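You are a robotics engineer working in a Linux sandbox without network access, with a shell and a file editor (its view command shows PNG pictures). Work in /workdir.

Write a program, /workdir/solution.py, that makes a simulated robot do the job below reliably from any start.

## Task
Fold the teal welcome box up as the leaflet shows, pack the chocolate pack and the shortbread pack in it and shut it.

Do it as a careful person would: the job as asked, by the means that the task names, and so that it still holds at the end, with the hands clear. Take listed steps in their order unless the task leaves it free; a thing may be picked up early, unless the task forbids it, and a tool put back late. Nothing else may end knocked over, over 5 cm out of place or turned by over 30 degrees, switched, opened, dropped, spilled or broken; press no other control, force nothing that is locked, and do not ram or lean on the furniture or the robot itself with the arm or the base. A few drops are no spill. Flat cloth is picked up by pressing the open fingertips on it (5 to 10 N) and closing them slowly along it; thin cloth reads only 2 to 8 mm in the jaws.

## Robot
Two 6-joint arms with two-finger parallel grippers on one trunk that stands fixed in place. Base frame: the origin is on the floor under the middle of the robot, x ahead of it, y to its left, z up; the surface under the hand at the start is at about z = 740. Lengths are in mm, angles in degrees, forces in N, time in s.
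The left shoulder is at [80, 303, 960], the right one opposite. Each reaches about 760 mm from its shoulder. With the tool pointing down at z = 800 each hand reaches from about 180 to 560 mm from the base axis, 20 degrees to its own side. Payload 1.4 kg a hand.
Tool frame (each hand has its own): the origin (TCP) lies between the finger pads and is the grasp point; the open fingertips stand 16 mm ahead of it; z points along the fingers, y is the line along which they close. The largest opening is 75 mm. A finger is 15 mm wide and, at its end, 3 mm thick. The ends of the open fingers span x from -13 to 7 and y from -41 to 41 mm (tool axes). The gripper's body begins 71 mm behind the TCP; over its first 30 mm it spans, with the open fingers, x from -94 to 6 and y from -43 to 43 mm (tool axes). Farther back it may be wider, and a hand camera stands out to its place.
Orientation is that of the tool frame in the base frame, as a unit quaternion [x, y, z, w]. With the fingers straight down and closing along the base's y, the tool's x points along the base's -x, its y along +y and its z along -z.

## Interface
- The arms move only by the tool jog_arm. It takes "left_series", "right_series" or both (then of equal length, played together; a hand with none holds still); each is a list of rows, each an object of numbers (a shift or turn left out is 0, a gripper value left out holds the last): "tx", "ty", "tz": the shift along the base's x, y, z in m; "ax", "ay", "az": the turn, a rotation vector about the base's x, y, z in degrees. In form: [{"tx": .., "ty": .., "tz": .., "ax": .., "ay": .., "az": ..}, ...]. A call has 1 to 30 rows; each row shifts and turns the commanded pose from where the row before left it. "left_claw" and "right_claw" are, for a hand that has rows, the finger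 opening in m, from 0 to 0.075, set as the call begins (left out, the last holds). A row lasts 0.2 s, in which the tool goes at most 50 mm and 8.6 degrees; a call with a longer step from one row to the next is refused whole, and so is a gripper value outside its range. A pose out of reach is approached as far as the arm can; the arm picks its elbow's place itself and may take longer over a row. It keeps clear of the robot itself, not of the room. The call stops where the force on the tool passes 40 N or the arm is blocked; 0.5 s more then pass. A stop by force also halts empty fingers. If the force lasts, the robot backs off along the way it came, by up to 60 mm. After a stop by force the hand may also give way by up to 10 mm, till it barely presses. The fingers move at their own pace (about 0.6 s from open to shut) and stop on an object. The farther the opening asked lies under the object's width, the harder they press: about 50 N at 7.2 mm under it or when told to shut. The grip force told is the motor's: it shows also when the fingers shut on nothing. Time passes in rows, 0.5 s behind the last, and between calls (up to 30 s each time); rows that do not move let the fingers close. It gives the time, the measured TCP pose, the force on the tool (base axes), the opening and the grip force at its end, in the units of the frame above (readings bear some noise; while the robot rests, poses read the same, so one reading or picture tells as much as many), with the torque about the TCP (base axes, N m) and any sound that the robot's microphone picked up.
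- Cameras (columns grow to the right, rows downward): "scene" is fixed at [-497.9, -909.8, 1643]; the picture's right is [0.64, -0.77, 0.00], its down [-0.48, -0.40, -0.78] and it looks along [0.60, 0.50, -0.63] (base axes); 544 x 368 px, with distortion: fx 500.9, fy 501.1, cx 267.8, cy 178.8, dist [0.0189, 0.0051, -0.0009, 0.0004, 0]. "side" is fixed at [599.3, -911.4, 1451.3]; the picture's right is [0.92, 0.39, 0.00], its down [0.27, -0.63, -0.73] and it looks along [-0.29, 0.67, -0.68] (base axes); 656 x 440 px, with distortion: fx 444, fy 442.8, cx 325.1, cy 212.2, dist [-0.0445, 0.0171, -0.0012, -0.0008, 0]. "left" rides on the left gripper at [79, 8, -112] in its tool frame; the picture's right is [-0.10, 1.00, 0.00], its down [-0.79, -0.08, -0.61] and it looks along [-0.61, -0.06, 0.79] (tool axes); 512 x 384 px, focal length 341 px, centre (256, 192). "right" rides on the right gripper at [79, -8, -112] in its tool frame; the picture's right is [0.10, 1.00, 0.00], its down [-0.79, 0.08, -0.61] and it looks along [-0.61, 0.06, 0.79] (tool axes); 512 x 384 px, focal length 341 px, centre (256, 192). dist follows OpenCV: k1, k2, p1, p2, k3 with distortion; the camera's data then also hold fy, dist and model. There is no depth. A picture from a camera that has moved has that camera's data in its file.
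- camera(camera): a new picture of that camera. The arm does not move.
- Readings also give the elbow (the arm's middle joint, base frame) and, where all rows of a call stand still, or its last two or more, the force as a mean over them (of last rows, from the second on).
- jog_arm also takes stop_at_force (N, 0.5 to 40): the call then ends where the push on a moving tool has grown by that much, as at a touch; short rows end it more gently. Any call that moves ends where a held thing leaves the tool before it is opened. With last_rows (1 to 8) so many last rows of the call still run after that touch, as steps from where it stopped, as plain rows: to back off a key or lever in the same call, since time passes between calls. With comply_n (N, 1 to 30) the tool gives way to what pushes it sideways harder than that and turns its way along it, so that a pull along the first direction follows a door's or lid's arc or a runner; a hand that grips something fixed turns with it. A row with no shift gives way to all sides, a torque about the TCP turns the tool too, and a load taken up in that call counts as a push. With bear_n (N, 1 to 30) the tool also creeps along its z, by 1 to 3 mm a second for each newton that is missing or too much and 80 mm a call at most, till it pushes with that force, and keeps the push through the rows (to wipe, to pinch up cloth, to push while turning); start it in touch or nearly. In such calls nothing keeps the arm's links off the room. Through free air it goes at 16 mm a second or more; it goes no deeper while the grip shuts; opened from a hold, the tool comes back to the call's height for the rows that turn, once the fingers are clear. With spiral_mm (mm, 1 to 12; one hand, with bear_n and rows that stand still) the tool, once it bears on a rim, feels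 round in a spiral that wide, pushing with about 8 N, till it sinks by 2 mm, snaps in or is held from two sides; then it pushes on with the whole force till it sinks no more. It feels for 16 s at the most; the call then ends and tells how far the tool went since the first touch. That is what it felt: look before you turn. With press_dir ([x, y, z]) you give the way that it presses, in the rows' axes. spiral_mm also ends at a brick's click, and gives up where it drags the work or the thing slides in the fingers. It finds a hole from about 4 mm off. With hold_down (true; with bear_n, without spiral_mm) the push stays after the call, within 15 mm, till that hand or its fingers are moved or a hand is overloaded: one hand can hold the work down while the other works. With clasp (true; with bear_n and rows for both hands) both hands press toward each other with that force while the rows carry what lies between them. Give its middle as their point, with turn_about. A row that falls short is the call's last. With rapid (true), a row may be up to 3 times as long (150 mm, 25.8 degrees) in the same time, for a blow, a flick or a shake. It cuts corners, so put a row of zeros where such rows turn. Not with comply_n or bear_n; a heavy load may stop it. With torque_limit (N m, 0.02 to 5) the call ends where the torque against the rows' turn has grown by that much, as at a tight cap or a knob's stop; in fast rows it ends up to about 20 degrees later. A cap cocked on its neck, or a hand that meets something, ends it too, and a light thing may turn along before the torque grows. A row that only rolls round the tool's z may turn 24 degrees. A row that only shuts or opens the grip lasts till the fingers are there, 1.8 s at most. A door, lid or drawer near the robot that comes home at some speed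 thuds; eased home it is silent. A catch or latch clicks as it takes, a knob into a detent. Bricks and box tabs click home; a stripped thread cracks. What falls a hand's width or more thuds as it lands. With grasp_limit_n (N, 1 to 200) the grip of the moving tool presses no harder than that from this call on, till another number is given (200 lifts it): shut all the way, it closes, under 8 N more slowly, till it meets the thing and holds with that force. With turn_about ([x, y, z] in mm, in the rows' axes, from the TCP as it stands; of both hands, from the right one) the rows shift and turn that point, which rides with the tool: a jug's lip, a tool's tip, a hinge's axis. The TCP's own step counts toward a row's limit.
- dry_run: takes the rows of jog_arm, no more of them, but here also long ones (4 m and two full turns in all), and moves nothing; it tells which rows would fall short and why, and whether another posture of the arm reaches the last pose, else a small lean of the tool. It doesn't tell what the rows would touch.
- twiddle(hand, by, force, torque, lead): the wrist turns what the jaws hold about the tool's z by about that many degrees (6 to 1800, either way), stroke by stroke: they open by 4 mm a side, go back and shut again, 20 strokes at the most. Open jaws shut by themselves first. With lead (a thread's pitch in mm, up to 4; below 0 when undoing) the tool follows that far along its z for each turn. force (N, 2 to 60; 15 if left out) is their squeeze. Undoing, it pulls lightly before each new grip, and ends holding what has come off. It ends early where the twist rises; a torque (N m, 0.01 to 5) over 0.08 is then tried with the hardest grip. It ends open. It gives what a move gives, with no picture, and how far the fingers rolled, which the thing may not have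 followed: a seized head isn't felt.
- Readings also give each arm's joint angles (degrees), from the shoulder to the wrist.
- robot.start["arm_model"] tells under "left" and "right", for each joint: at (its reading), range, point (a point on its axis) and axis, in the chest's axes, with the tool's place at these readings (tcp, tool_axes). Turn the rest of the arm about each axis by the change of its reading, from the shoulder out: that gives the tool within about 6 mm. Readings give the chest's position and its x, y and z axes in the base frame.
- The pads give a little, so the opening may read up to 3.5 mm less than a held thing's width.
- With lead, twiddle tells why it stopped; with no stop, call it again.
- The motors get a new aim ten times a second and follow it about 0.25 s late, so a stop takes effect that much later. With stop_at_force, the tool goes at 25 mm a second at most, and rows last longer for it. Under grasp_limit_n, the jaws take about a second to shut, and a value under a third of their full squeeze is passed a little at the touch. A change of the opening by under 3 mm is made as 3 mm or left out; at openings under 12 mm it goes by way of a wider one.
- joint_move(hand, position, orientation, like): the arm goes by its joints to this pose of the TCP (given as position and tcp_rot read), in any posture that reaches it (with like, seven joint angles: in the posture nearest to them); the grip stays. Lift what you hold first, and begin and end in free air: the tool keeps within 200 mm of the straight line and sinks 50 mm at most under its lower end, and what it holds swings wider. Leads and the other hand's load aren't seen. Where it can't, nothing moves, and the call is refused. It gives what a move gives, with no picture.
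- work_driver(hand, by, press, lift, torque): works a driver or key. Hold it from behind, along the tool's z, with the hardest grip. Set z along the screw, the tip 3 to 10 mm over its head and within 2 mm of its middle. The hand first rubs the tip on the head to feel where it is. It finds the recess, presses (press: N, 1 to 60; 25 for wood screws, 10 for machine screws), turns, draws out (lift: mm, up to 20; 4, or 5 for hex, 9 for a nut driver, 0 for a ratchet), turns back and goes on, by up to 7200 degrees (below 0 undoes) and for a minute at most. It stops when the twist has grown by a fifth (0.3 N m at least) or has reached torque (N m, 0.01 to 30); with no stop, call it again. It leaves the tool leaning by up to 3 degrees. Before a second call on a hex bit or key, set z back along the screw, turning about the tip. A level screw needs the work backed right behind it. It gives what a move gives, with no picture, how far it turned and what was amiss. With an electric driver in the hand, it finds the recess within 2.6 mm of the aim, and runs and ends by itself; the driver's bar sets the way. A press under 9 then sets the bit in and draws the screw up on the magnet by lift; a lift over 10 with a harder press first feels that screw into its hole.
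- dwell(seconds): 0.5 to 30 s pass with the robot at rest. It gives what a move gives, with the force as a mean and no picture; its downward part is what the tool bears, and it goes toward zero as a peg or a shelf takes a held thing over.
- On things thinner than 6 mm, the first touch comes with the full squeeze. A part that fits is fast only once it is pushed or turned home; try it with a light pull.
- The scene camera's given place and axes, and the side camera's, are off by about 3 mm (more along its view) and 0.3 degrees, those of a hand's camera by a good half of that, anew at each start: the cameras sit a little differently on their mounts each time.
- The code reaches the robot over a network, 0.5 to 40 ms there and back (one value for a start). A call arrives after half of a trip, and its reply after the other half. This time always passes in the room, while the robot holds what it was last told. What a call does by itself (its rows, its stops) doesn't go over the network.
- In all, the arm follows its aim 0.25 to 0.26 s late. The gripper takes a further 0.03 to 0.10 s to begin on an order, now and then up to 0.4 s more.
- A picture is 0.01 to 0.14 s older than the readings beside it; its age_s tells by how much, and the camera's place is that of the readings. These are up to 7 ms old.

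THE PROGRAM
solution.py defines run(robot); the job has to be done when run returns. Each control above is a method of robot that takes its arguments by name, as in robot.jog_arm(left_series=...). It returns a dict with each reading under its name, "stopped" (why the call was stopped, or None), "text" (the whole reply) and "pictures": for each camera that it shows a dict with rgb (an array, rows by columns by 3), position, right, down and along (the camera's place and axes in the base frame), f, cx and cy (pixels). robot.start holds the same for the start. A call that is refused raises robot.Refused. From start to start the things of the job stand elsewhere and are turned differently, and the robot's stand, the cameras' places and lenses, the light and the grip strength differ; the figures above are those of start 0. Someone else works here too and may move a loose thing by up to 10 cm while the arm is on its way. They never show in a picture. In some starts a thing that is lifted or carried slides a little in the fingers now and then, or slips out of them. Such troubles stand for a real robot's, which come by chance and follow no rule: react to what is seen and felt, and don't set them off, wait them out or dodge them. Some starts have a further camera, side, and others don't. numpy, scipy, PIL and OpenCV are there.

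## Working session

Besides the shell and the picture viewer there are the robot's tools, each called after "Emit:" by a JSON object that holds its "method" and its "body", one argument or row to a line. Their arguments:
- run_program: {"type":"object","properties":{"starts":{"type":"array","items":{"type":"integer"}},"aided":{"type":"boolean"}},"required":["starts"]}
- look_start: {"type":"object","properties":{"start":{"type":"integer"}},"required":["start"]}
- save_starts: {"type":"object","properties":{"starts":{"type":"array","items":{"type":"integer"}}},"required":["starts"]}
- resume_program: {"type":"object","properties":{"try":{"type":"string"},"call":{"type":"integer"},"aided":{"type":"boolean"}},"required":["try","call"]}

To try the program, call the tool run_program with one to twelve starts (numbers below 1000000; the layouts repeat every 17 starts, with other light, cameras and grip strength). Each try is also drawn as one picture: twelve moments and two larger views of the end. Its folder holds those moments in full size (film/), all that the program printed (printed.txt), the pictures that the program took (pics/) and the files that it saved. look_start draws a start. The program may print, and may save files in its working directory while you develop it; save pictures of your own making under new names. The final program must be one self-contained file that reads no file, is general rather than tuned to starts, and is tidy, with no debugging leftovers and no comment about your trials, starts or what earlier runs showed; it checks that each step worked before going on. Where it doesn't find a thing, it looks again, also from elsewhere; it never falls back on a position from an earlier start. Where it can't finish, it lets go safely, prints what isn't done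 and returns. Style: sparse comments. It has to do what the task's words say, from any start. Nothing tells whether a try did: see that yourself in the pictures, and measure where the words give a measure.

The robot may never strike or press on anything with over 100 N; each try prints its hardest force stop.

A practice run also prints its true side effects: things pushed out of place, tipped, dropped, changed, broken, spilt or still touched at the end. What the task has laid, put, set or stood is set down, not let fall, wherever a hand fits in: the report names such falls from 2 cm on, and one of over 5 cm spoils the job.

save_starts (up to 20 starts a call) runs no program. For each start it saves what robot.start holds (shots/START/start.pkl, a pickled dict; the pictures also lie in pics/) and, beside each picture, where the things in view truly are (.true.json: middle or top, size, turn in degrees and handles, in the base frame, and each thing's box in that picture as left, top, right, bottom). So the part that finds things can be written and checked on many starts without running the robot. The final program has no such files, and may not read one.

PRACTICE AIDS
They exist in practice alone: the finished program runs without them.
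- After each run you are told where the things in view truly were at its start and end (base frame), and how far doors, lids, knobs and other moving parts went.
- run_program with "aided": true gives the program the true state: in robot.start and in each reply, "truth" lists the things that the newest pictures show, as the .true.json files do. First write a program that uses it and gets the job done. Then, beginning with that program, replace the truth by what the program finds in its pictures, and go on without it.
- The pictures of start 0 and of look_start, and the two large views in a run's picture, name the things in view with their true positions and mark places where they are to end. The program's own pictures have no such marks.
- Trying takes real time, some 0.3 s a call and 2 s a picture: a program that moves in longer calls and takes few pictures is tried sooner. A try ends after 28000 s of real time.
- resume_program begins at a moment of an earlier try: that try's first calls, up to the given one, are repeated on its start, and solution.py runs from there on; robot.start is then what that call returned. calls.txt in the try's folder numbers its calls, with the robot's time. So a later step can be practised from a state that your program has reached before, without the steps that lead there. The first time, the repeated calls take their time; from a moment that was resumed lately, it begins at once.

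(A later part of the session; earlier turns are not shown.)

Emit:
{"method": "run_program", "body": {
  "starts": [6800,6801,6803,6804,6807,6808,6809,6810,6811,6812,6814,6815],
  "aided": false
}}

```text
start 6800: the program ran to its end; ended at 2082 s after 1040 calls; force stops 1, the hardest at 40 N; side effects: none; picture: runs/100_start6800/film.png
truly, at the start (base frame, mm): teal welcome box middle [335.0, -311.0, 741.0], turned 161.0 degrees; chocolate pack middle [460.0, -28.0, 749.0], turned -41.0 degrees; teal welcome box inside top [334.0, -313.0, 743.0], turned 161.0 degrees; shortbread pack middle [263.0, 21.0, 750.0], turned -44.0 degrees; teal welcome box back wall middle [299.0, -411.0, 741.0], turned to -0.0 degrees (shut 90.0, open 0.0); teal welcome box left back ear middle [409.0, -449.0, 741.0], turned to 0.0 degrees (shut 90.0, open 0.0); teal welcome box right back ear middle [190.0, -372.0, 741.0], turned to 0.0 degrees (shut 90.0, open 0.0); teal welcome box left side middle [444.0, -350.0, 741.0], turned to 0.0 degrees (shut 90.0, open 0.0); teal welcome box right side middle [225.0, -273.0, 741.0], turned to 0.0 degrees (shut 90.0, open 0.0); teal welcome box lid middle [266.0, -507.0, 741.0], turned to 0.0 degrees (shut 90.0, open 0.0); teal welcome box front wall middle [370.0, -211.0, 741.0], turned to -0.0 degrees (shut 90.0, open 0.0); teal welcome box left lid wing middle [365.0, -545.0, 741.0], turned to 0.0 degrees (shut 90.0, open 0.0); teal welcome box right lid wing middle [165.0, -474.0, 741.0], turned to 0.0 degrees (shut 90.0, open 0.0); teal welcome box wall top middle [379.0, -185.0, 741.0], turned to -0.0 degrees (shut 90.0, open 0.0); teal welcome box left front ear middle [480.0, -248.0, 741.0], turned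 to -0.0 degrees (shut 90.0, open 0.0); teal welcome box right front ear middle [261.0, -171.0, 741.0], turned to -0.0 degrees (shut 90.0, open 0.0)
truly, at the end (base frame, mm): teal welcome box middle [399.0, 11.0, 741.0], turned -171.0 degrees; chocolate pack middle [435.0, 12.0, 752.0], turned -80.0 degrees; teal welcome box inside top [399.0, 9.0, 743.0], turned -171.0 degrees; shortbread pack middle [363.0, 0.0, 753.0], turned -81.0 degrees; teal welcome box wall top middle [386.0, 88.0, 791.0], turned to 88.2 degrees (shut 90.0, open 0.0); leaflet middle [642.0, -350.0, 873.0], turned -108.0 degrees; teal welcome box front wall middle [386.0, 92.0, 766.0], turned to 89.4 degrees (shut 90.0, open 0.0); teal welcome box right back ear middle [348.0, -77.0, 766.0], turned to 89.5 degrees (shut 90.0, open 0.0); teal welcome box inner wall middle [387.0, 85.0, 767.0], turned to 91.4 degrees (shut 90.0, open 0.0); teal welcome box lid flap middle [388.0, 80.0, 764.0], turned to 84.3 degrees (shut 90.0, open 0.0); teal welcome box left front ear middle [448.0, 98.0, 766.0], turned to 89.6 degrees (shut 90.0, open 0.0); teal welcome box back wall middle [412.0, -71.0, 766.0], turned to 87.6 degrees (shut 90.0, open 0.0); teal welcome box left back ear middle [475.0, -56.0, 766.0], turned to 89.4 degrees (shut 90.0, open 0.0); teal welcome box right lid wing middle [313.0, -8.0, 768.0], turned to 87.9 degrees (shut 90.0, open 0.0); teal welcome box right side middle [309.0, -4.0, 766.0], turned to 89.7 degrees (shut 90.0, open 0.0)
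truly, parts that move: teal welcome box back wall turns from 90 (shut) to 0 (open) degrees: -0 at the start, -1.7 to 90.5 on the way, 87.6 at the end; teal welcome box left back ear turns from 90 (shut) to 0 (open) degrees: 0 at the start, -6.3 to 141.4 on the way, 89.4 at the end; teal welcome box right back ear turns from 90 (shut) to 0 (open) degrees: 0 at the start, -0.7 to 141.3 on the way, 89.5 at the end; teal welcome box left side turns from 90 (shut) to 0 (open) degrees: 0 at the start, 0 to 138.7 on the way, 89.7 at the end; teal welcome box right side turns from 90 (shut) to 0 (open) degrees: 0 at the start, 0 to 127.2 on the way, 89.7 at the end; teal welcome box lid turns from 90 (shut) to 0 (open) degrees: 0 at the start, -10.7 to 94.9 on the way, 94.9 at the end; teal welcome box front wall turns from 90 (shut) to 0 (open) degrees: -0 at the start, -2.4 to 91.3 on the way, 89.4 at the end; teal welcome box left lid wing turns from 90 (shut) to 0 (open) degrees: 0 at the start, 0 to 154.5 on the way, 90.5 at the end
carry the shortbread pack
carry the chocolate pack
bend the side-
bend the side-
bend the side-
take hold of the side-
move the box
bend the side+
bend the side+
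bend the side+
bend the side+
trouble: stopped in row 1 (right hand): the force on the tool passed its limit at 40 N (the readings are from after the stop)
move the box
bend the side+
take hold of the side+
move the box
turn the front ear+
turn the front ear+
turn the front ear-
turn the back ear+
turn the back ear-
bend the top
bend the top
raise the front
move the box
roll the inner wall in
move the box
roll the tray over
take hold of the flap
press the inner wall down
move the box
turn the wing+
move the box
turn the wing-
lay the lid down
move the box
bend the wing-
bend the wing+
take hold of the flap
press the inner wall down
move the box
carry the chocolate pack
carry the shortbread pack
move the box
shut the lid
The box is folded, packed and shut.

start 6801: the program ran to its end; ended at 1936 s after 928 calls; force stops 0; side effects: none; picture: runs/100_start6801/film.png
truly, at the start (base frame, mm): teal welcome box middle [432.0, -23.0, 741.0], turned -169.0 degrees; chocolate pack middle [491.0, 357.0, 749.0], turned 123.0 degrees; teal welcome box inside top [432.0, -24.0, 743.0], turned -169.0 degrees; shortbread pack middle [310.0, 301.0, 750.0], turned -127.0 degrees; teal welcome box right lid wing middle [369.0, -250.0, 741.0], turned to 0.0 degrees (shut 90.0, open 0.0); teal welcome box lid flap middle [492.0, -320.0, 741.0], turned to 0.0 degrees (shut 90.0, open 0.0); teal welcome box lid middle [472.0, -226.0, 741.0], turned to 0.0 degrees (shut 90.0, open 0.0); teal welcome box right back ear middle [339.0, -149.0, 741.0], turned to 0.0 degrees (shut 90.0, open 0.0); teal welcome box back wall middle [453.0, -127.0, 741.0], turned to -0.0 degrees (shut 90.0, open 0.0); teal welcome box left lid wing middle [577.0, -208.0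, 741.0], turned to 0.0 degrees (shut 90.0, open 0.0); teal welcome box right side middle [318.0, -45.0, 741.0], turned to 0.0 degrees (shut 90.0, open 0.0); teal welcome box left back ear middle [566.0, -103.0, 741.0], turned to 0.0 degrees (shut 90.0, open 0.0)
truly, at the end (base frame, mm): teal welcome box middle [403.0, 1.0, 741.0], turned -171.0 degrees; chocolate pack middle [440.0, 1.0, 752.0], turned 99.0 degrees; teal welcome box inside top [404.0, 0.0, 743.0], turned -171.0 degrees; shortbread pack middle [368.0, -6.0, 753.0], turned 100.0 degrees; teal welcome box wall top middle [392.0, 79.0, 791.0], turned to 87.0 degrees (shut 90.0, open 0.0); teal welcome box right back ear middle [352.0, -86.0, 766.0], turned to 89.4 degrees (shut 90.0, open 0.0); teal welcome box right front ear middle [330.0, 70.0, 766.0], turned to 89.6 degrees (shut 90.0, open 0.0); teal welcome box front wall middle [391.0, 82.0, 766.0], turned to 89.4 degrees (shut 90.0, open 0.0); teal welcome box inner wall middle [392.0, 75.0, 767.0], turned to 92.2 degrees (shut 90.0, open 0.0); teal welcome box back wall middle [416.0, -80.0, 766.0], turned to 87.7 degrees (shut 90.0, open 0.0); teal welcome box lid flap middle [393.0, 71.0, 764.0], turned to 84.9 degrees (shut 90.0, open 0.0); teal welcome box left front ear middle [453.0, 88.0, 766.0], turned to 89.6 degrees (shut 90.0, open 0.0); teal welcome box left back ear middle [479.0, -67.0, 766.0], turned to 89.6 degrees (shut 90.0, open 0.0); teal welcome box right lid wing middle [318.0, -16.0, 768.0], turned to 89.4 degrees (shut 90.0, open 0.0); teal welcome box right side middle [313.0, -12.0, 766.0], turned to 89.7 degrees (shut 90.0, open 0.0)
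truly, parts that move: teal welcome box right lid wing turns from 90 (shut) to 0 (open) degrees: 0 at the start, 0 to 152.2 on the way, 89.4 at the end; teal welcome box lid flap turns from 90 (shut) to 0 (open) degrees: 0 at the start, -1 to 112.1 on the way, 84.9 at the end; teal welcome box lid turns from 90 (shut) to 0 (open) degrees: 0 at the start, -12.6 to 94.8 on the way, 94.8 at the end; teal welcome box right back ear turns from 90 (shut) to 0 (open) degrees: 0 at the start, -1.4 to 141.7 on the way, 89.4 at the end; teal welcome box back wall turns from 90 (shut) to 0 (open) degrees: -0 at the start, -3.3 to 90.5 on the way, 87.7 at the end; teal welcome box left lid wing turns from 90 (shut) to 0 (open) degrees: 0 at the start, 0 to 150.9 on the way, 88.6 at the end; teal welcome box right side turns from 90 (shut) to 0 (open) degrees: 0 at the start, -0.1 to 126 on the way, 89.7 at the end; teal welcome box left back ear turns from 90 (shut) to 0 (open) degrees: 0 at the start, -6.3 to 143.3 on the way, 89.6 at the end
bend the side-
bend the side-
bend the side-
take hold of the side-
move the box
bend the side+
bend the side+
take hold of the side+
move the box
turn the front ear+
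turn the front ear+
move the box
turn the front ear-
turn the back ear+
turn the back ear-
bend the top
bend the top
raise the front
move the box
roll the inner wall in
move the box
roll the tray over
take hold of the flap
press the inner wall down
move the box
turn the wing+
move the box
turn the wing-
lay the lid down
move the box
bend the wing-
bend the wing+
move the box
take hold of the flap
press the inner wall down
carry the chocolate pack
trouble: the chocolate pack was missed
carry the chocolate pack
carry the shortbread pack
move the box
shut the lid
The box is folded, packed and shut.

start 6803: the program ran to its end; ended at 786 s after 393 calls; force stops 0; side effects: none; picture: runs/100_start6803/film.png
truly, at the start (base frame, mm): teal welcome box middle [265.0, -176.0, 741.0], turned 147.0 degrees; chocolate pack middle [357.0, 145.0, 749.0], turned 165.0 degrees; teal welcome box inside top [264.0, -177.0, 743.0], turned 147.0 degrees; shortbread pack middle [207.0, 174.0, 750.0], turned 28.0 degrees; teal welcome box front wall middle [322.0, -86.0, 741.0], turned to -0.0 degrees (shut 90.0, open 0.0); teal welcome box left side middle [363.0, -238.0, 741.0], turned to 0.0 degrees (shut 90.0, open 0.0); teal welcome box wall top middle [337.0, -63.0, 741.0], turned to -0.0 degrees (shut 90.0, open 0.0); teal welcome box left front ear middle [420.0, -148.0, 741.0], turned to -0.0 degrees (shut 90.0, open 0.0); teal welcome box inner wall middle [352.0, -40.0, 741.0], turned to -0.0 degrees (shut 90.0, open 0.0); teal welcome box right front ear middle [225.0, -23.0, 741.0], turned to -0.0 degrees (shut 90.0, open 0.0); teal welcome box right side middle [167.0, -113.0, 741.0], turned to 0.0 degrees (shut 90.0, open 0.0); teal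 welcome box back wall middle [207.0, -266.0, 741.0], turned to -0.0 degrees (shut 90.0, open 0.0); teal welcome box left back ear middle [305.0, -327.0, 741.0], turned to 0.0 degrees (shut 90.0, open 0.0); teal welcome box lid middle [153.0, -351.0, 741.0], turned to -0.0 degrees (shut 90.0, open 0.0); teal welcome box left lid wing middle [241.0, -410.0, 741.0], turned to 0.0 degrees (shut 90.0, open 0.0); leaflet middle [622.0, -258.0, 873.0], turned -88.0 degrees
truly, at the end (base frame, mm): teal welcome box middle [265.0, -176.0, 741.0], turned 147.0 degrees; chocolate pack middle [357.0, 145.0, 749.0], turned 165.0 degrees; teal welcome box inside top [264.0, -177.0, 743.0], turned 147.0 degrees; shortbread pack middle [207.0, 174.0, 750.0], turned 28.0 degrees; teal welcome box left lid wing middle [241.0, -410.0, 741.0], turned to 0.0 degrees (shut 90.0, open 0.0); teal welcome box left back ear middle [305.0, -327.0, 741.0], turned to 0.0 degrees (shut 90.0, open 0.0); teal welcome box lid middle [153.0, -351.0, 741.0], turned to -0.0 degrees (shut 90.0, open 0.0); teal welcome box back wall middle [207.0, -266.0, 741.0], turned to -0.0 degrees (shut 90.0, open 0.0); teal welcome box left side middle [363.0, -238.0, 741.0], turned to 0.0 degrees (shut 90.0, open 0.0); teal welcome box lid flap middle [101.0, -432.0, 741.0], turned to 0.0 degrees (shut 90.0, open 0.0); teal welcome box left front ear middle [420.0, -148.0, 741.0], turned to -0.0 degrees (shut 90.0, open 0.0); leaflet middle [622.0, -258.0, 873.0], turned -88.0 degrees; teal welcome box right side middle [167.0, -113.0, 741.0], turned to 0.0 degrees (shut 90.0, open 0.0); teal welcome box front wall middle [322.0, -86.0, 741.0], turned to -0.0 degrees (shut 90.0, open 0.0); teal welcome box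 wall top middle [337.0, -63.0, 741.0], turned to -0.0 degrees (shut 90.0, open 0.0); teal welcome box inner wall middle [352.0, -40.0, 741.0], turned to -0.0 degrees (shut 90.0, open 0.0)
truly, parts that move: teal welcome box front wall turns from 90 (shut) to 0 (open) degrees: -0 at the start, -0 to -0 on the way, -0 at the end; teal welcome box left side turns from 90 (shut) to 0 (open) degrees: 0 at the start, 0 to 0 on the way, 0 at the end; teal welcome box wall top turns from 90 (shut) to 0 (open) degrees: -0 at the start, -0 to -0 on the way, -0 at the end; teal welcome box left front ear turns from 90 (shut) to 0 (open) degrees: -0 at the start, -0 to -0 on the way, -0 at the end; teal welcome box inner wall turns from 90 (shut) to 0 (open) degrees: -0 at the start, -0 to -0 on the way, -0 at the end; teal welcome box right front ear turns from 90 (shut) to 0 (open) degrees: -0 at the start, -0 to -0 on the way, -0 at the end; teal welcome box right side turns from 90 (shut) to 0 (open) degrees: 0 at the start, 0 to 0 on the way, 0 at the end; teal welcome box back wall turns from 90 (shut) to 0 (open) degrees: -0 at the start, -0 to -0 on the way, -0 at the end
trouble: there is no room for the shortbread pack
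trouble: there is no room for the shortbread pack
trouble: there is no room for the shortbread pack
trouble: there is no room for the shortbread pack
trouble: there is no room for the shortbread pack
trouble: there is no room for the shortbread pack
trouble: there is no room for the shortbread pack
trouble: there is no room for the shortbread pack
trouble: there is no room for the shortbread pack
trouble: there is no room for the shortbread pack
trouble: there is no room for the shortbread pack
trouble: there is no room for the shortbread pack
trouble: there is no room for the shortbread pack
trouble: there is no room for the shortbread pack
trouble: there is no room for the shortbread pack
Not done: folding the box, packing the chocolate pack, packing the shortbread pack, shutting the box (there is no room for the shortbread pack).

start 6804: the program ran to its end; ended at 2071 s after 1045 calls; force stops 0; side effects: none; picture: runs/100_start6804/film.png
truly, at the start (base frame, mm): teal welcome box middle [427.0, -196.0, 741.0], turned -169.0 degrees; chocolate pack middle [655.0, 51.0, 749.0], turned -86.0 degrees; teal welcome box inside top [427.0, -198.0, 743.0], turned -169.0 degrees; shortbread pack middle [401.0, 183.0, 750.0], turned -120.0 degrees; teal welcome box right side middle [313.0, -218.0, 741.0], turned to 0.0 degrees (shut 90.0, open 0.0); teal welcome box right back ear middle [332.0, -322.0, 741.0], turned to 0.0 degrees (shut 90.0, open 0.0); teal welcome box right front ear middle [293.0, -112.0, 741.0], turned to -0.0 degrees (shut 90.0, open 0.0); teal welcome box back wall middle [446.0, -301.0, 741.0], turned to -0.0 degrees (shut 90.0, open 0.0); teal welcome box front wall middle [407.0, -92.0, 741.0], turned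 to -0.0 degrees (shut 90.0, open 0.0); teal welcome box right lid wing middle [361.0, -423.0, 741.0], turned to 0.0 degrees (shut 90.0, open 0.0); teal welcome box wall top middle [402.0, -65.0, 741.0], turned to -0.0 degrees (shut 90.0, open 0.0); teal welcome box lid middle [465.0, -400.0, 741.0], turned to 0.0 degrees (shut 90.0, open 0.0); teal welcome box inner wall middle [397.0, -38.0, 741.0], turned to 0.0 degrees (shut 90.0, open 0.0); teal welcome box left side middle [541.0, -175.0, 741.0], turned to 0.0 degrees (shut 90.0, open 0.0); teal welcome box left back ear middle [560.0, -279.0, 741.0], turned to 0.0 degrees (shut 90.0, open 0.0); teal welcome box left front ear middle [521.0, -70.0, 741.0], turned to -0.0 degrees (shut 90.0, open 0.0)
truly, at the end (base frame, mm): teal welcome box middle [398.0, 12.0, 741.0], turned -172.0 degrees; chocolate pack middle [433.0, 13.0, 752.0], turned -82.0 degrees; teal welcome box inside top [398.0, 10.0, 743.0], turned -172.0 degrees; shortbread pack middle [361.0, 1.0, 753.0], turned 98.0 degrees; teal welcome box wall top middle [387.0, 90.0, 791.0], turned to 87.5 degrees (shut 90.0, open 0.0); teal welcome box right front ear middle [325.0, 81.0, 766.0], turned to 89.6 degrees (shut 90.0, open 0.0); teal welcome box front wall middle [387.0, 93.0, 766.0], turned to 89.4 degrees (shut 90.0, open 0.0); teal welcome box inner wall middle [388.0, 86.0, 767.0], turned to 91.6 degrees (shut 90.0, open 0.0); teal welcome box right back ear middle [345.0, -74.0, 766.0], turned to 90.5 degrees (shut 90.0, open 0.0); teal welcome box lid flap middle [388.0, 82.0, 764.0], turned to 85.8 degrees (shut 90.0, open 0.0); teal welcome box left front ear middle [449.0, 98.0, 766.0], turned to 89.6 degrees (shut 90.0, open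 0.0); teal welcome box back wall middle [409.0, -70.0, 766.0], turned to 88.4 degrees (shut 90.0, open 0.0); teal welcome box left back ear middle [472.0, -57.0, 766.0], turned to 89.5 degrees (shut 90.0, open 0.0)
truly, parts that move: teal welcome box right side turns from 90 (shut) to 0 (open) degrees: 0 at the start, 0 to 127 on the way, 89.6 at the end; teal welcome box right back ear turns from 90 (shut) to 0 (open) degrees: 0 at the start, -1.7 to 139.9 on the way, 90.5 at the end; teal welcome box right front ear turns from 90 (shut) to 0 (open) degrees: -0 at the start, -0.5 to 141.6 on the way, 89.6 at the end; teal welcome box back wall turns from 90 (shut) to 0 (open) degrees: -0 at the start, -1.9 to 90.5 on the way, 88.4 at the end; teal welcome box front wall turns from 90 (shut) to 0 (open) degrees: -0 at the start, -0.2 to 91.2 on the way, 89.4 at the end; teal welcome box right lid wing turns from 90 (shut) to 0 (open) degrees: 0 at the start, 0 to 151.3 on the way, 88.6 at the end; teal welcome box wall top turns from 90 (shut) to 0 (open) degrees: -0 at the start, -0.2 to 89.1 on the way, 87.5 at the end; teal welcome box lid turns from 90 (shut) to 0 (open) degrees: 0 at the start, -10.1 to 94.1 on the way, 94.1 at the end
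carry the shortbread pack
carry the chocolate pack
bend the side-
bend the side-
bend the side-
take hold of the side-
move the box
bend the side+
bend the side+
take hold of the side+
move the box
turn the front ear+
turn the front ear-
turn the back ear+
turn the back ear-
bend the top
bend the top
bend the top
bend the top
raise the front
move the box
roll the inner wall in
move the box
roll the tray over
take hold of the flap
press the inner wall down
move the box
turn the wing+
move the box
turn the wing-
lay the lid down
move the box
bend the wing-
bend the wing+
move the box
take hold of the flap
press the inner wall down
carry the chocolate pack
trouble: the chocolate pack was missed
carry the chocolate pack
carry the shortbread pack
move the box
shut the lid
The box is folded, packed and shut.

start 6807: the program ran to its end; ended at 2312 s after 1253 calls; force stops 0; side effects: none; picture: runs/100_start6807/film.png
truly, at the start (base frame, mm): teal welcome box middle [308.0, -10.0, 741.0], turned -153.0 degrees; chocolate pack middle [421.0, 267.0, 749.0], turned 93.0 degrees; teal welcome box inside top [309.0, -12.0, 743.0], turned -153.0 degrees; shortbread pack middle [294.0, 238.0, 750.0], turned 8.0 degrees; teal welcome box right side middle [205.0, -64.0, 741.0], turned to 0.0 degrees (shut 90.0, open 0.0); teal welcome box back wall middle [357.0, -105.0, 741.0], turned to -0.0 degrees (shut 90.0, open 0.0); teal welcome box right back ear middle [254.0, -157.0, 741.0], turned to 0.0 degrees (shut 90.0, open 0.0); teal welcome box front wall middle [259.0, 84.0, 741.0], turned to -0.0 degrees (shut 90.0, open 0.0); teal welcome box right front ear middle [155.0, 32.0, 741.0], turned to -0.0 degrees (shut 90.0, open 0.0);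 teal welcome box wall top middle [246.0, 109.0, 741.0], turned to -0.0 degrees (shut 90.0, open 0.0); teal welcome box left side middle [411.0, 43.0, 741.0], turned to 0.0 degrees (shut 90.0, open 0.0); teal welcome box inner wall middle [234.0, 133.0, 741.0], turned to 0.0 degrees (shut 90.0, open 0.0); teal welcome box left back ear middle [459.0, -51.0, 741.0], turned to 0.0 degrees (shut 90.0, open 0.0); teal welcome box lid middle [403.0, -194.0, 741.0], turned to 0.0 degrees (shut 90.0, open 0.0); teal welcome box right lid wing middle [311.0, -246.0, 741.0], turned to 0.0 degrees (shut 90.0, open 0.0); teal welcome box left front ear middle [361.0, 139.0, 741.0], turned to -0.0 degrees (shut 90.0, open 0.0)
truly, at the end (base frame, mm): teal welcome box middle [400.0, 11.0, 741.0], turned -171.0 degrees; chocolate pack middle [434.0, 15.0, 752.0], turned 99.0 degrees; teal welcome box inside top [401.0, 10.0, 743.0], turned -171.0 degrees; shortbread pack middle [364.0, 1.0, 753.0], turned -80.0 degrees; teal welcome box wall top middle [388.0, 89.0, 791.0], turned to 88.2 degrees (shut 90.0, open 0.0); teal welcome box right back ear middle [350.0, -76.0, 766.0], turned to 89.4 degrees (shut 90.0, open 0.0); teal welcome box front wall middle [387.0, 92.0, 766.0], turned to 89.4 degrees (shut 90.0, open 0.0); teal welcome box inner wall middle [388.0, 85.0, 767.0], turned to 91.0 degrees (shut 90.0, open 0.0); teal welcome box lid flap middle [389.0, 81.0, 764.0], turned to 84.7 degrees (shut 90.0, open 0.0); teal welcome box left front ear middle [449.0, 99.0, 766.0], turned to 89.6 degrees (shut 90.0, open 0.0); teal welcome box back wall middle [414.0, -70.0, 766.0], turned to 87.6 degrees (shut 90.0, open 0.0); teal welcome box left back ear middle [476.0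, -56.0, 766.0], turned to 89.5 degrees (shut 90.0, open 0.0); teal welcome box right lid wing middle [315.0, -7.0, 768.0], turned to 89.1 degrees (shut 90.0, open 0.0)
truly, parts that move: teal welcome box right side turns from 90 (shut) to 0 (open) degrees: 0 at the start, 0 to 127.3 on the way, 89.7 at the end; teal welcome box back wall turns from 90 (shut) to 0 (open) degrees: -0 at the start, -1.7 to 90.5 on the way, 87.6 at the end; teal welcome box right back ear turns from 90 (shut) to 0 (open) degrees: 0 at the start, -1.2 to 141.2 on the way, 89.4 at the end; teal welcome box front wall turns from 90 (shut) to 0 (open) degrees: -0 at the start, -0.2 to 91.7 on the way, 89.4 at the end; teal welcome box right front ear turns from 90 (shut) to 0 (open) degrees: -0 at the start, -1 to 140.6 on the way, 89.6 at the end; teal welcome box wall top turns from 90 (shut) to 0 (open) degrees: -0 at the start, -0.2 to 92.7 on the way, 88.2 at the end; teal welcome box left side turns from 90 (shut) to 0 (open) degrees: 0 at the start, 0 to 138.4 on the way, 89.7 at the end; teal welcome box inner wall turns from 90 (shut) to 0 (open) degrees: 0 at the start, -0.7 to 123.9 on the way, 91 at the end
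carry the chocolate pack
carry the shortbread pack
bend the side-
bend the side-
bend the side-
trouble: stopped in row 2 (right hand): the held thing left the tool
bend the side-
bend the side-
bend the side-
bend the side-
take hold of the side-
move the box
bend the side+
bend the side+
take hold of the side+
move the box
turn the front ear+
turn the front ear-
turn the back ear+
turn the back ear-
bend the top
bend the top
bend the top
bend the top
bend the top
raise the front
move the box
roll the inner wall in
move the box
roll the tray over
take hold of the flap
press the inner wall down
move the box
turn the wing+
move the box
turn the wing-
lay the lid down
move the box
bend the wing-
bend the wing+
bend the wing+
take hold of the flap
press the inner wall down
move the box
carry the chocolate pack
carry the shortbread pack
move the box
shut the lid
The box is folded, packed and shut.

start 6808: the program ran to its end; ended at 2368 s after 1183 calls; force stops 2, the hardest at 40 N; side effects: none; picture: runs/100_start6808/film.png
truly, at the start (base frame, mm): teal welcome box middle [451.0, -62.0, 741.0], turned -155.0 degrees; chocolate pack middle [506.0, 180.0, 749.0], turned 103.0 degrees; teal welcome box inside top [452.0, -63.0, 743.0], turned -155.0 degrees; shortbread pack middle [342.0, 206.0, 750.0], turned -107.0 degrees; teal welcome box inner wall middle [383.0, 85.0, 741.0], turned to 0.0 degrees (shut 90.0, open 0.0); teal welcome box right front ear middle [300.0, -13.0, 741.0], turned to -0.0 degrees (shut 90.0, open 0.0); teal welcome box wall top middle [394.0, 60.0, 741.0], turned to -0.0 degrees (shut 90.0, open 0.0); teal welcome box right side middle [346.0, -110.0, 741.0], turned to 0.0 degrees (shut 90.0, open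 0.0); teal welcome box front wall middle [406.0, 35.0, 741.0], turned to -0.0 degrees (shut 90.0, open 0.0); teal welcome box left front ear middle [511.0, 85.0, 741.0], turned to -0.0 degrees (shut 90.0, open 0.0); teal welcome box right back ear middle [390.0, -206.0, 741.0], turned to 0.0 degrees (shut 90.0, open 0.0); teal welcome box back wall middle [496.0, -158.0, 741.0], turned to -0.0 degrees (shut 90.0, open 0.0); teal welcome box left side middle [556.0, -13.0, 741.0], turned to 0.0 degrees (shut 90.0, open 0.0); teal welcome box right lid wing middle [443.0, -297.0, 741.0], turned to 0.0 degrees (shut 90.0, open 0.0); teal welcome box lid middle [538.0, -250.0, 741.0], turned to 0.0 degrees (shut 90.0, open 0.0); teal welcome box left back ear middle [601.0, -109.0, 741.0], turned to 0.0 degrees (shut 90.0, open 0.0)
truly, at the end (base frame, mm): teal welcome box middle [391.0, 8.0, 741.0], turned -170.0 degrees; chocolate pack middle [429.0, 13.0, 752.0], turned 98.0 degrees; teal welcome box inside top [391.0, 6.0, 743.0], turned -170.0 degrees; shortbread pack middle [356.0, -5.0, 753.0], turned 99.0 degrees; teal welcome box wall top middle [378.0, 85.0, 791.0], turned to 88.0 degrees (shut 90.0, open 0.0); teal welcome box front wall middle [377.0, 88.0, 766.0], turned to 89.4 degrees (shut 90.0, open 0.0); teal welcome box right front ear middle [316.0, 75.0, 766.0], turned to 89.6 degrees (shut 90.0, open 0.0); teal welcome box inner wall middle [378.0, 81.0, 767.0], turned to 91.2 degrees (shut 90.0, open 0.0); teal welcome box right back ear middle [341.0, -80.0, 766.0], turned to 89.4 degrees (shut 90.0, open 0.0); teal welcome box lid flap middle [379.0, 77.0, 764.0], turned to 85.1 degrees (shut 90.0, open 0.0); teal welcome box left front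 ear middle [439.0, 96.0, 766.0], turned to 89.6 degrees (shut 90.0, open 0.0); teal welcome box back wall middle [405.0, -74.0, 766.0], turned to 87.7 degrees (shut 90.0, open 0.0); teal welcome box left back ear middle [467.0, -59.0, 766.0], turned to 89.4 degrees (shut 90.0, open 0.0); teal welcome box right lid wing middle [306.0, -11.0, 768.0], turned to 90.4 degrees (shut 90.0, open 0.0)
truly, parts that move: teal welcome box inner wall turns from 90 (shut) to 0 (open) degrees: 0 at the start, -0.7 to 129.3 on the way, 91.2 at the end; teal welcome box right front ear turns from 90 (shut) to 0 (open) degrees: -0 at the start, -0.1 to 142.2 on the way, 89.6 at the end; teal welcome box wall top turns from 90 (shut) to 0 (open) degrees: -0 at the start, -2 to 93.3 on the way, 88 at the end; teal welcome box right side turns from 90 (shut) to 0 (open) degrees: 0 at the start, 0 to 127.3 on the way, 89.6 at the end; teal welcome box front wall turns from 90 (shut) to 0 (open) degrees: -0 at the start, -0.3 to 93.9 on the way, 89.4 at the end; teal welcome box left front ear turns from 90 (shut) to 0 (open) degrees: -0 at the start, -0 to 132.9 on the way, 89.6 at the end; teal welcome box right back ear turns from 90 (shut) to 0 (open) degrees: 0 at the start, -0.1 to 141.6 on the way, 89.4 at the end; teal welcome box back wall turns from 90 (shut) to 0 (open) degrees: -0 at the start, -1.8 to 90.5 on the way, 87.7 at the end
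carry the shortbread pack
carry the chocolate pack
bend the side-
bend the side-
take hold of the side-
bend the side+
trouble: stopped in row 3 (right hand): the force on the tool passed its limit at 40 N (the readings are from after the stop)
bend the side+
trouble: stopped in row 4 (right hand): the force on the tool passed its limit at 40 N (the readings are from after the stop)
bend the side+
bend the side+
take hold of the side+
move the box
turn the front ear+
turn the front ear-
move the box
turn the front ear-
move the box
turn the back ear+
move the box
turn the back ear-
move the box
bend the top
bend the top
raise the front
move the box
roll the inner wall in
move the box
roll the tray over
take hold of the flap
move the box
press the inner wall down
move the box
turn the wing+
move the box
turn the wing-
lay the lid down
move the box
bend the wing-
bend the wing+
take hold of the flap
move the box
press the inner wall down
move the box
carry the chocolate pack
carry the shortbread pack
move the box
shut the lid
The box is folded, packed and shut.

start 6809: the program ran to its end; ended at 2194 s after 1122 calls; force stops 0; side effects: none; picture: runs/100_start6809/film.png
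truly, at the start (base frame, mm): teal welcome box middle [341.0, -203.0, 741.0], turned -144.0 degrees; chocolate pack middle [433.0, 129.0, 749.0], turned 45.0 degrees; teal welcome box inside top [342.0, -205.0, 743.0], turned -144.0 degrees; shortbread pack middle [259.0, 103.0, 750.0], turned 103.0 degrees; teal welcome box front wall middle [278.0, -118.0, 741.0], turned to -0.0 degrees (shut 90.0, open 0.0); teal welcome box wall top middle [262.0, -95.0, 741.0], turned to -0.0 degrees (shut 90.0, open 0.0); teal welcome box right front ear middle [184.0, -185.0, 741.0], turned to -0.0 degrees (shut 90.0, open 0.0); teal welcome box right side middle [247.0, -272.0, 741.0], turned to 0.0 degrees (shut 90.0, open 0.0); teal welcome box inner wall middle [246.0, -73.0, 741.0], turned to 0.0 degrees (shut 90.0, open 0.0); teal welcome box left front ear middle [371.0, -48.0, 741.0], turned to -0.0 degrees (shut 90.0, open 0.0); teal welcome box left side middle [435.0, -135.0, 741.0], turned to 0.0 degrees (shut 90.0, open 0.0); teal welcome box back wall middle [403.0, -289.0, 741.0], turned to -0.0 degrees (shut 90.0, open 0.0); teal welcome box right back ear middle [309.0, -357.0, 741.0], turned to 0.0 degrees (shut 90.0, open 0.0); teal welcome box left back ear middle [497.0, -221.0, 741.0], turned to 0.0 degrees (shut 90.0, open 0.0); teal welcome box lid middle [463.0, -371.0, 741.0], turned to 0.0 degrees (shut 90.0, open 0.0); teal welcome box right lid wing middle [379.0, -436.0, 741.0], turned to 0.0 degrees (shut 90.0, open 0.0)
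truly, at the end (base frame, mm): teal welcome box middle [395.0, 5.0, 741.0], turned -171.0 degrees; chocolate pack middle [431.0, 8.0, 752.0], turned -82.0 degrees; teal welcome box inside top [396.0, 3.0, 743.0], turned -171.0 degrees; shortbread pack middle [361.0, -5.0, 753.0], turned 99.0 degrees; teal welcome box wall top middle [383.0, 83.0, 791.0], turned to 87.4 degrees (shut 90.0, open 0.0); teal welcome box right back ear middle [344.0, -82.0, 766.0], turned to 89.5 degrees (shut 90.0, open 0.0); teal welcome box right front ear middle [322.0, 73.0, 766.0], turned to 89.6 degrees (shut 90.0, open 0.0); teal welcome box front wall middle [383.0, 86.0, 766.0], turned to 89.4 degrees (shut 90.0, open 0.0); teal welcome box inner wall middle [384.0, 79.0, 767.0], turned to 91.7 degrees (shut 90.0, open 0.0); teal welcome box lid flap middle [385.0, 74.0, 764.0], turned to 84.8 degrees (shut 90.0, open 0.0); teal welcome box left front ear middle [445.0, 92.0, 766.0], turned to 89.6 degrees (shut 90.0, open 0.0); teal welcome box back wall middle [408.0, -77.0, 766.0], turned to 87.6 degrees (shut 90.0, open 0.0); teal welcome box left back ear middle [471.0, -63.0, 766.0], turned to 89.4 degrees (shut 90.0, open 0.0); teal welcome box right lid wing middle [309.0, -13.0, 768.0], turned to 87.9 degrees (shut 90.0, open 0.0)
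truly, parts that move: teal welcome box front wall turns from 90 (shut) to 0 (open) degrees: -0 at the start, -1.1 to 91.6 on the way, 89.4 at the end; teal welcome box wall top turns from 90 (shut) to 0 (open) degrees: -0 at the start, -0.3 to 88.6 on the way, 87.4 at the end; teal welcome box right front ear turns from 90 (shut) to 0 (open) degrees: -0 at the start, -0.1 to 141.8 on the way, 89.6 at the end; teal welcome box right side turns from 90 (shut) to 0 (open) degrees: 0 at the start, 0 to 127.3 on the way, 89.7 at the end; teal welcome box inner wall turns from 90 (shut) to 0 (open) degrees: 0 at the start, -0.4 to 124.2 on the way, 91.7 at the end; teal welcome box left front ear turns from 90 (shut) to 0 (open) degrees: -0 at the start, -6.4 to 131.9 on the way, 89.6 at the end; teal welcome box left side turns from 90 (shut) to 0 (open) degrees: 0 at the start, 0 to 138.9 on the way, 89.9 at the end; teal welcome box back wall turns from 90 (shut) to 0 (open) degrees: -0 at the start, -1.5 to 90.5 on the way, 87.6 at the end
carry the chocolate pack
carry the shortbread pack
bend the side-
bend the side-
trouble: stopped in row 2 (right hand): the held thing left the tool
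bend the side-
bend the side-
bend the side-
bend the side-
take hold of the side-
move the box
bend the side+
bend the side+
take hold of the side+
move the box
turn the front ear+
turn the front ear+
turn the front ear-
turn the back ear+
turn the back ear-
bend the top
bend the top
raise the front
move the box
roll the inner wall in
move the box
roll the tray over
take hold of the flap
press the inner wall down
move the box
turn the wing+
move the box
turn the wing-
lay the lid down
move the box
bend the wing-
bend the wing-
bend the wing+
bend the wing+
move the box
take hold of the flap
press the inner wall down
carry the chocolate pack
carry the shortbread pack
move the box
shut the lid
The box is folded, packed and shut.

start 6810: the program ran to its end; ended at 2045 s after 1017 calls; force stops 0; side effects: none; picture: runs/100_start6810/film.png
truly, at the start (base frame, mm): teal welcome box middle [354.0, -43.0, 741.0], turned 177.0 degrees; chocolate pack middle [478.0, 314.0, 749.0], turned 81.0 degrees; teal welcome box inside top [354.0, -45.0, 743.0], turned 177.0 degrees; shortbread pack middle [265.0, 203.0, 750.0], turned 0.0 degrees; teal welcome box right side middle [238.0, -37.0, 741.0], turned to 0.0 degrees (shut 90.0, open 0.0); teal welcome box right back ear middle [232.0, -142.0, 741.0], turned to 0.0 degrees (shut 90.0, open 0.0); teal welcome box back wall middle [348.0, -149.0, 741.0], turned to -0.0 degrees (shut 90.0, open 0.0); teal welcome box right front ear middle [244.0, 70.0, 741.0], turned to -0.0 degrees (shut 90.0, open 0.0); teal welcome box front wall middle [360.0, 63.0, 741.0], turned to -0.0 degrees (shut 90.0, open 0.0); teal welcome box wall top middle [362.0, 91.0, 741.0], turned to -0.0 degrees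 (shut 90.0, open 0.0); teal welcome box right lid wing middle [237.0, -247.0, 741.0], turned to 0.0 degrees (shut 90.0, open 0.0); teal welcome box left side middle [470.0, -50.0, 741.0], turned to 0.0 degrees (shut 90.0, open 0.0); teal welcome box inner wall middle [363.0, 118.0, 741.0], turned to 0.0 degrees (shut 90.0, open 0.0); teal welcome box lid middle [343.0, -250.0, 741.0], turned to 0.0 degrees (shut 90.0, open 0.0); teal welcome box left back ear middle [464.0, -155.0, 741.0], turned to 0.0 degrees (shut 90.0, open 0.0); teal welcome box left front ear middle [476.0, 58.0, 741.0], turned to -0.0 degrees (shut 90.0, open 0.0)
truly, at the end (base frame, mm): teal welcome box middle [407.0, 14.0, 741.0], turned -171.0 degrees; chocolate pack middle [441.0, 17.0, 752.0], turned 98.0 degrees; teal welcome box inside top [407.0, 12.0, 743.0], turned -171.0 degrees; shortbread pack middle [369.0, 7.0, 753.0], turned -81.0 degrees; teal welcome box wall top middle [394.0, 92.0, 791.0], turned to 88.2 degrees (shut 90.0, open 0.0); teal welcome box front wall middle [394.0, 95.0, 766.0], turned to 89.4 degrees (shut 90.0, open 0.0); teal welcome box right back ear middle [356.0, -74.0, 766.0], turned to 89.4 degrees (shut 90.0, open 0.0); teal welcome box right front ear middle [333.0, 81.0, 766.0], turned to 89.6 degrees (shut 90.0, open 0.0); teal welcome box inner wall middle [395.0, 88.0, 767.0], turned to 90.9 degrees (shut 90.0, open 0.0); teal welcome box lid flap middle [396.0, 83.0, 764.0], turned to 84.8 degrees (shut 90.0, open 0.0); teal welcome box left front ear middle [456.0, 102.0, 766.0], turned to 89.6 degrees (shut 90.0, open 0.0); teal welcome box back wall middle [420.0, -67.0, 766.0], turned to 87.6 degrees (shut 90.0, open 0.0); teal welcome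 box left back ear middle [483.0, -53.0, 766.0], turned to 89.4 degrees (shut 90.0, open 0.0); teal welcome box right lid wing middle [322.0, -5.0, 768.0], turned to 89.9 degrees (shut 90.0, open 0.0)
truly, parts that move: teal welcome box right side turns from 90 (shut) to 0 (open) degrees: 0 at the start, 0 to 127 on the way, 89.7 at the end; teal welcome box right back ear turns from 90 (shut) to 0 (open) degrees: 0 at the start, -1.6 to 140.3 on the way, 89.4 at the end; teal welcome box back wall turns from 90 (shut) to 0 (open) degrees: -0 at the start, -1.9 to 90.5 on the way, 87.6 at the end; teal welcome box right front ear turns from 90 (shut) to 0 (open) degrees: -0 at the start, -0.7 to 141.9 on the way, 89.6 at the end; teal welcome box front wall turns from 90 (shut) to 0 (open) degrees: -0 at the start, -1.4 to 93.9 on the way, 89.4 at the end; teal welcome box wall top turns from 90 (shut) to 0 (open) degrees: -0 at the start, -0.2 to 91.2 on the way, 88.2 at the end; teal welcome box right lid wing turns from 90 (shut) to 0 (open) degrees: 0 at the start, 0 to 154.4 on the way, 89.9 at the end; teal welcome box left side turns from 90 (shut) to 0 (open) degrees: 0 at the start, 0 to 138.8 on the way, 89.7 at the end
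carry the shortbread pack
bend the side-
bend the side-
bend the side-
bend the side-
take hold of the side-
move the box
bend the side+
bend the side+
bend the side+
take hold of the side+
move the box
turn the front ear+
turn the front ear-
turn the back ear+
turn the back ear-
bend the top
bend the top
bend the top
raise the front
move the box
roll the inner wall in
move the box
roll the tray over
take hold of the flap
press the inner wall down
move the box
turn the wing+
move the box
turn the wing-
lay the lid down
move the box
bend the wing-
bend the wing+
move the box
take hold of the flap
press the inner wall down
carry the chocolate pack
carry the shortbread pack
move the box
shut the lid
The box is folded, packed and shut.

start 6811: the program ran to its end; ended at 1887 s after 907 calls; force stops 0; side effects: none; picture: runs/100_start6811/film.png
truly, at the start (base frame, mm): teal welcome box middle [455.0, -233.0, 741.0], turned 174.0 degrees; chocolate pack middle [594.0, 50.0, 749.0], turned -170.0 degrees; teal welcome box inside top [455.0, -235.0, 743.0], turned 174.0 degrees; shortbread pack middle [377.0, 97.0, 750.0], turned 34.0 degrees; teal welcome box right back ear middle [328.0, -326.0, 741.0], turned to 0.0 degrees (shut 90.0, open 0.0); teal welcome box right side middle [339.0, -221.0, 741.0], turned to 0.0 degrees (shut 90.0, open 0.0); teal welcome box back wall middle [443.0, -339.0, 741.0], turned to -0.0 degrees (shut 90.0, open 0.0); teal welcome box right lid wing middle [327.0, -431.0, 741.0], turned to 0.0 degrees (shut 90.0, open 0.0); teal welcome box right front ear middle [351.0, -114.0, 741.0], turned to -0.0 degrees (shut 90.0, open 0.0); teal welcome box lid middle [432.0, -439.0, 741.0], turned to 0.0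 degrees (shut 90.0, open 0.0); teal welcome box front wall middle [466.0, -128.0, 741.0], turned to -0.0 degrees (shut 90.0, open 0.0); teal welcome box wall top middle [469.0, -100.0, 741.0], turned to -0.0 degrees (shut 90.0, open 0.0); teal welcome box left back ear middle [559.0, -351.0, 741.0], turned to 0.0 degrees (shut 90.0, open 0.0); teal welcome box left side middle [570.0, -246.0, 741.0], turned to 0.0 degrees (shut 90.0, open 0.0); teal welcome box inner wall middle [472.0, -73.0, 741.0], turned to 0.0 degrees (shut 90.0, open 0.0); teal welcome box lid flap middle [422.0, -535.0, 741.0], turned to 0.0 degrees (shut 90.0, open 0.0)
truly, at the end (base frame, mm): teal welcome box middle [396.0, 13.0, 741.0], turned -172.0 degrees; chocolate pack middle [431.0, 12.0, 752.0], turned 98.0 degrees; teal welcome box inside top [396.0, 11.0, 743.0], turned -172.0 degrees; shortbread pack middle [358.0, 3.0, 753.0], turned -82.0 degrees; teal welcome box wall top middle [384.0, 91.0, 791.0], turned to 87.8 degrees (shut 90.0, open 0.0); teal welcome box right front ear middle [322.0, 81.0, 766.0], turned to 89.6 degrees (shut 90.0, open 0.0); teal welcome box front wall middle [384.0, 94.0, 766.0], turned to 89.4 degrees (shut 90.0, open 0.0); teal welcome box right back ear middle [344.0, -74.0, 766.0], turned to 89.4 degrees (shut 90.0, open 0.0); teal welcome box inner wall middle [385.0, 87.0, 767.0], turned to 91.6 degrees (shut 90.0, open 0.0); teal welcome box lid flap middle [385.0, 82.0, 764.0], turned to 84.9 degrees (shut 90.0, open 0.0); teal welcome box left front ear middle [446.0, 100.0, 766.0], turned to 89.6 degrees (shut 90.0, open 0.0); teal welcome box back wall middle [408.0, -69.0, 766.0], turned to 87.8 degrees (shut 90.0, open 0.0); teal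 welcome box left back ear middle [471.0, -55.0, 766.0], turned to 89.4 degrees (shut 90.0, open 0.0); teal welcome box right lid wing middle [310.0, -5.0, 768.0], turned to 87.9 degrees (shut 90.0, open 0.0)
truly, parts that move: teal welcome box right back ear turns from 90 (shut) to 0 (open) degrees: 0 at the start, -1.5 to 141.2 on the way, 89.4 at the end; teal welcome box right side turns from 90 (shut) to 0 (open) degrees: 0 at the start, 0 to 126.6 on the way, 89.6 at the end; teal welcome box back wall turns from 90 (shut) to 0 (open) degrees: -0 at the start, -1.2 to 90.5 on the way, 87.8 at the end; teal welcome box right lid wing turns from 90 (shut) to 0 (open) degrees: 0 at the start, 0 to 143.4 on the way, 87.9 at the end; teal welcome box right front ear turns from 90 (shut) to 0 (open) degrees: -0 at the start, -0.6 to 141.3 on the way, 89.6 at the end; teal welcome box lid turns from 90 (shut) to 0 (open) degrees: 0 at the start, -11.3 to 94.9 on the way, 94.6 at the end; teal welcome box front wall turns from 90 (shut) to 0 (open) degrees: -0 at the start, -1.5 to 91.6 on the way, 89.4 at the end; teal welcome box wall top turns from 90 (shut) to 0 (open) degrees: -0 at the start, -0.2 to 89.4 on the way, 87.8 at the end
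carry the shortbread pack
carry the chocolate pack
bend the side-
bend the side-
bend the side-
take hold of the side-
move the box
bend the side+
bend the side+
take hold of the side+
move the box
turn the front ear+
turn the front ear-
turn the back ear+
turn the back ear-
bend the top
bend the top
raise the front
move the box
roll the inner wall in
move the box
roll the tray over
take hold of the flap
move the box
press the inner wall down
move the box
turn the wing+
move the box
turn the wing-
lay the lid down
move the box
bend the wing-
bend the wing+
move the box
take hold of the flap
press the inner wall down
carry the chocolate pack
carry the shortbread pack
move the box
shut the lid
The box is folded, packed and shut.

start 6812: the program ran to its end; ended at 2052 s after 981 calls; force stops 0; side effects: none; picture: runs/100_start6812/film.png
truly, at the start (base frame, mm): teal welcome box middle [464.0, -208.0, 741.0], turned -153.0 degrees; chocolate pack middle [351.0, 56.0, 749.0], turned 68.0 degrees; teal welcome box inside top [465.0, -210.0, 743.0], turned -153.0 degrees; shortbread pack middle [427.0, 216.0, 750.0], turned 178.0 degrees; teal welcome box right side middle [361.0, -262.0, 741.0], turned to 0.0 degrees (shut 90.0, open 0.0); teal welcome box right back ear middle [410.0, -355.0, 741.0], turned to 0.0 degrees (shut 90.0, open 0.0); teal welcome box right front ear middle [312.0, -166.0, 741.0], turned to -0.0 degrees (shut 90.0, open 0.0); teal welcome box back wall middle [513.0, -303.0, 741.0], turned to -0.0 degrees (shut 90.0, open 0.0); teal welcome box front wall middle [416.0, -114.0, 741.0], turned to -0.0 degrees (shut 90.0, open 0.0); teal welcome box right lid wing middle [467.0, -444.0, 741.0], turned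 to 0.0 degrees (shut 90.0, open 0.0); teal welcome box wall top middle [403.0, -89.0, 741.0], turned to -0.0 degrees (shut 90.0, open 0.0); teal welcome box inner wall middle [390.0, -65.0, 741.0], turned to 0.0 degrees (shut 90.0, open 0.0); teal welcome box lid middle [559.0, -393.0, 741.0], turned to 0.0 degrees (shut 90.0, open 0.0); teal welcome box left side middle [568.0, -155.0, 741.0], turned to 0.0 degrees (shut 90.0, open 0.0); teal welcome box left back ear middle [616.0, -249.0, 741.0], turned to 0.0 degrees (shut 90.0, open 0.0); teal welcome box left front ear middle [518.0, -60.0, 741.0], turned to -0.0 degrees (shut 90.0, open 0.0)
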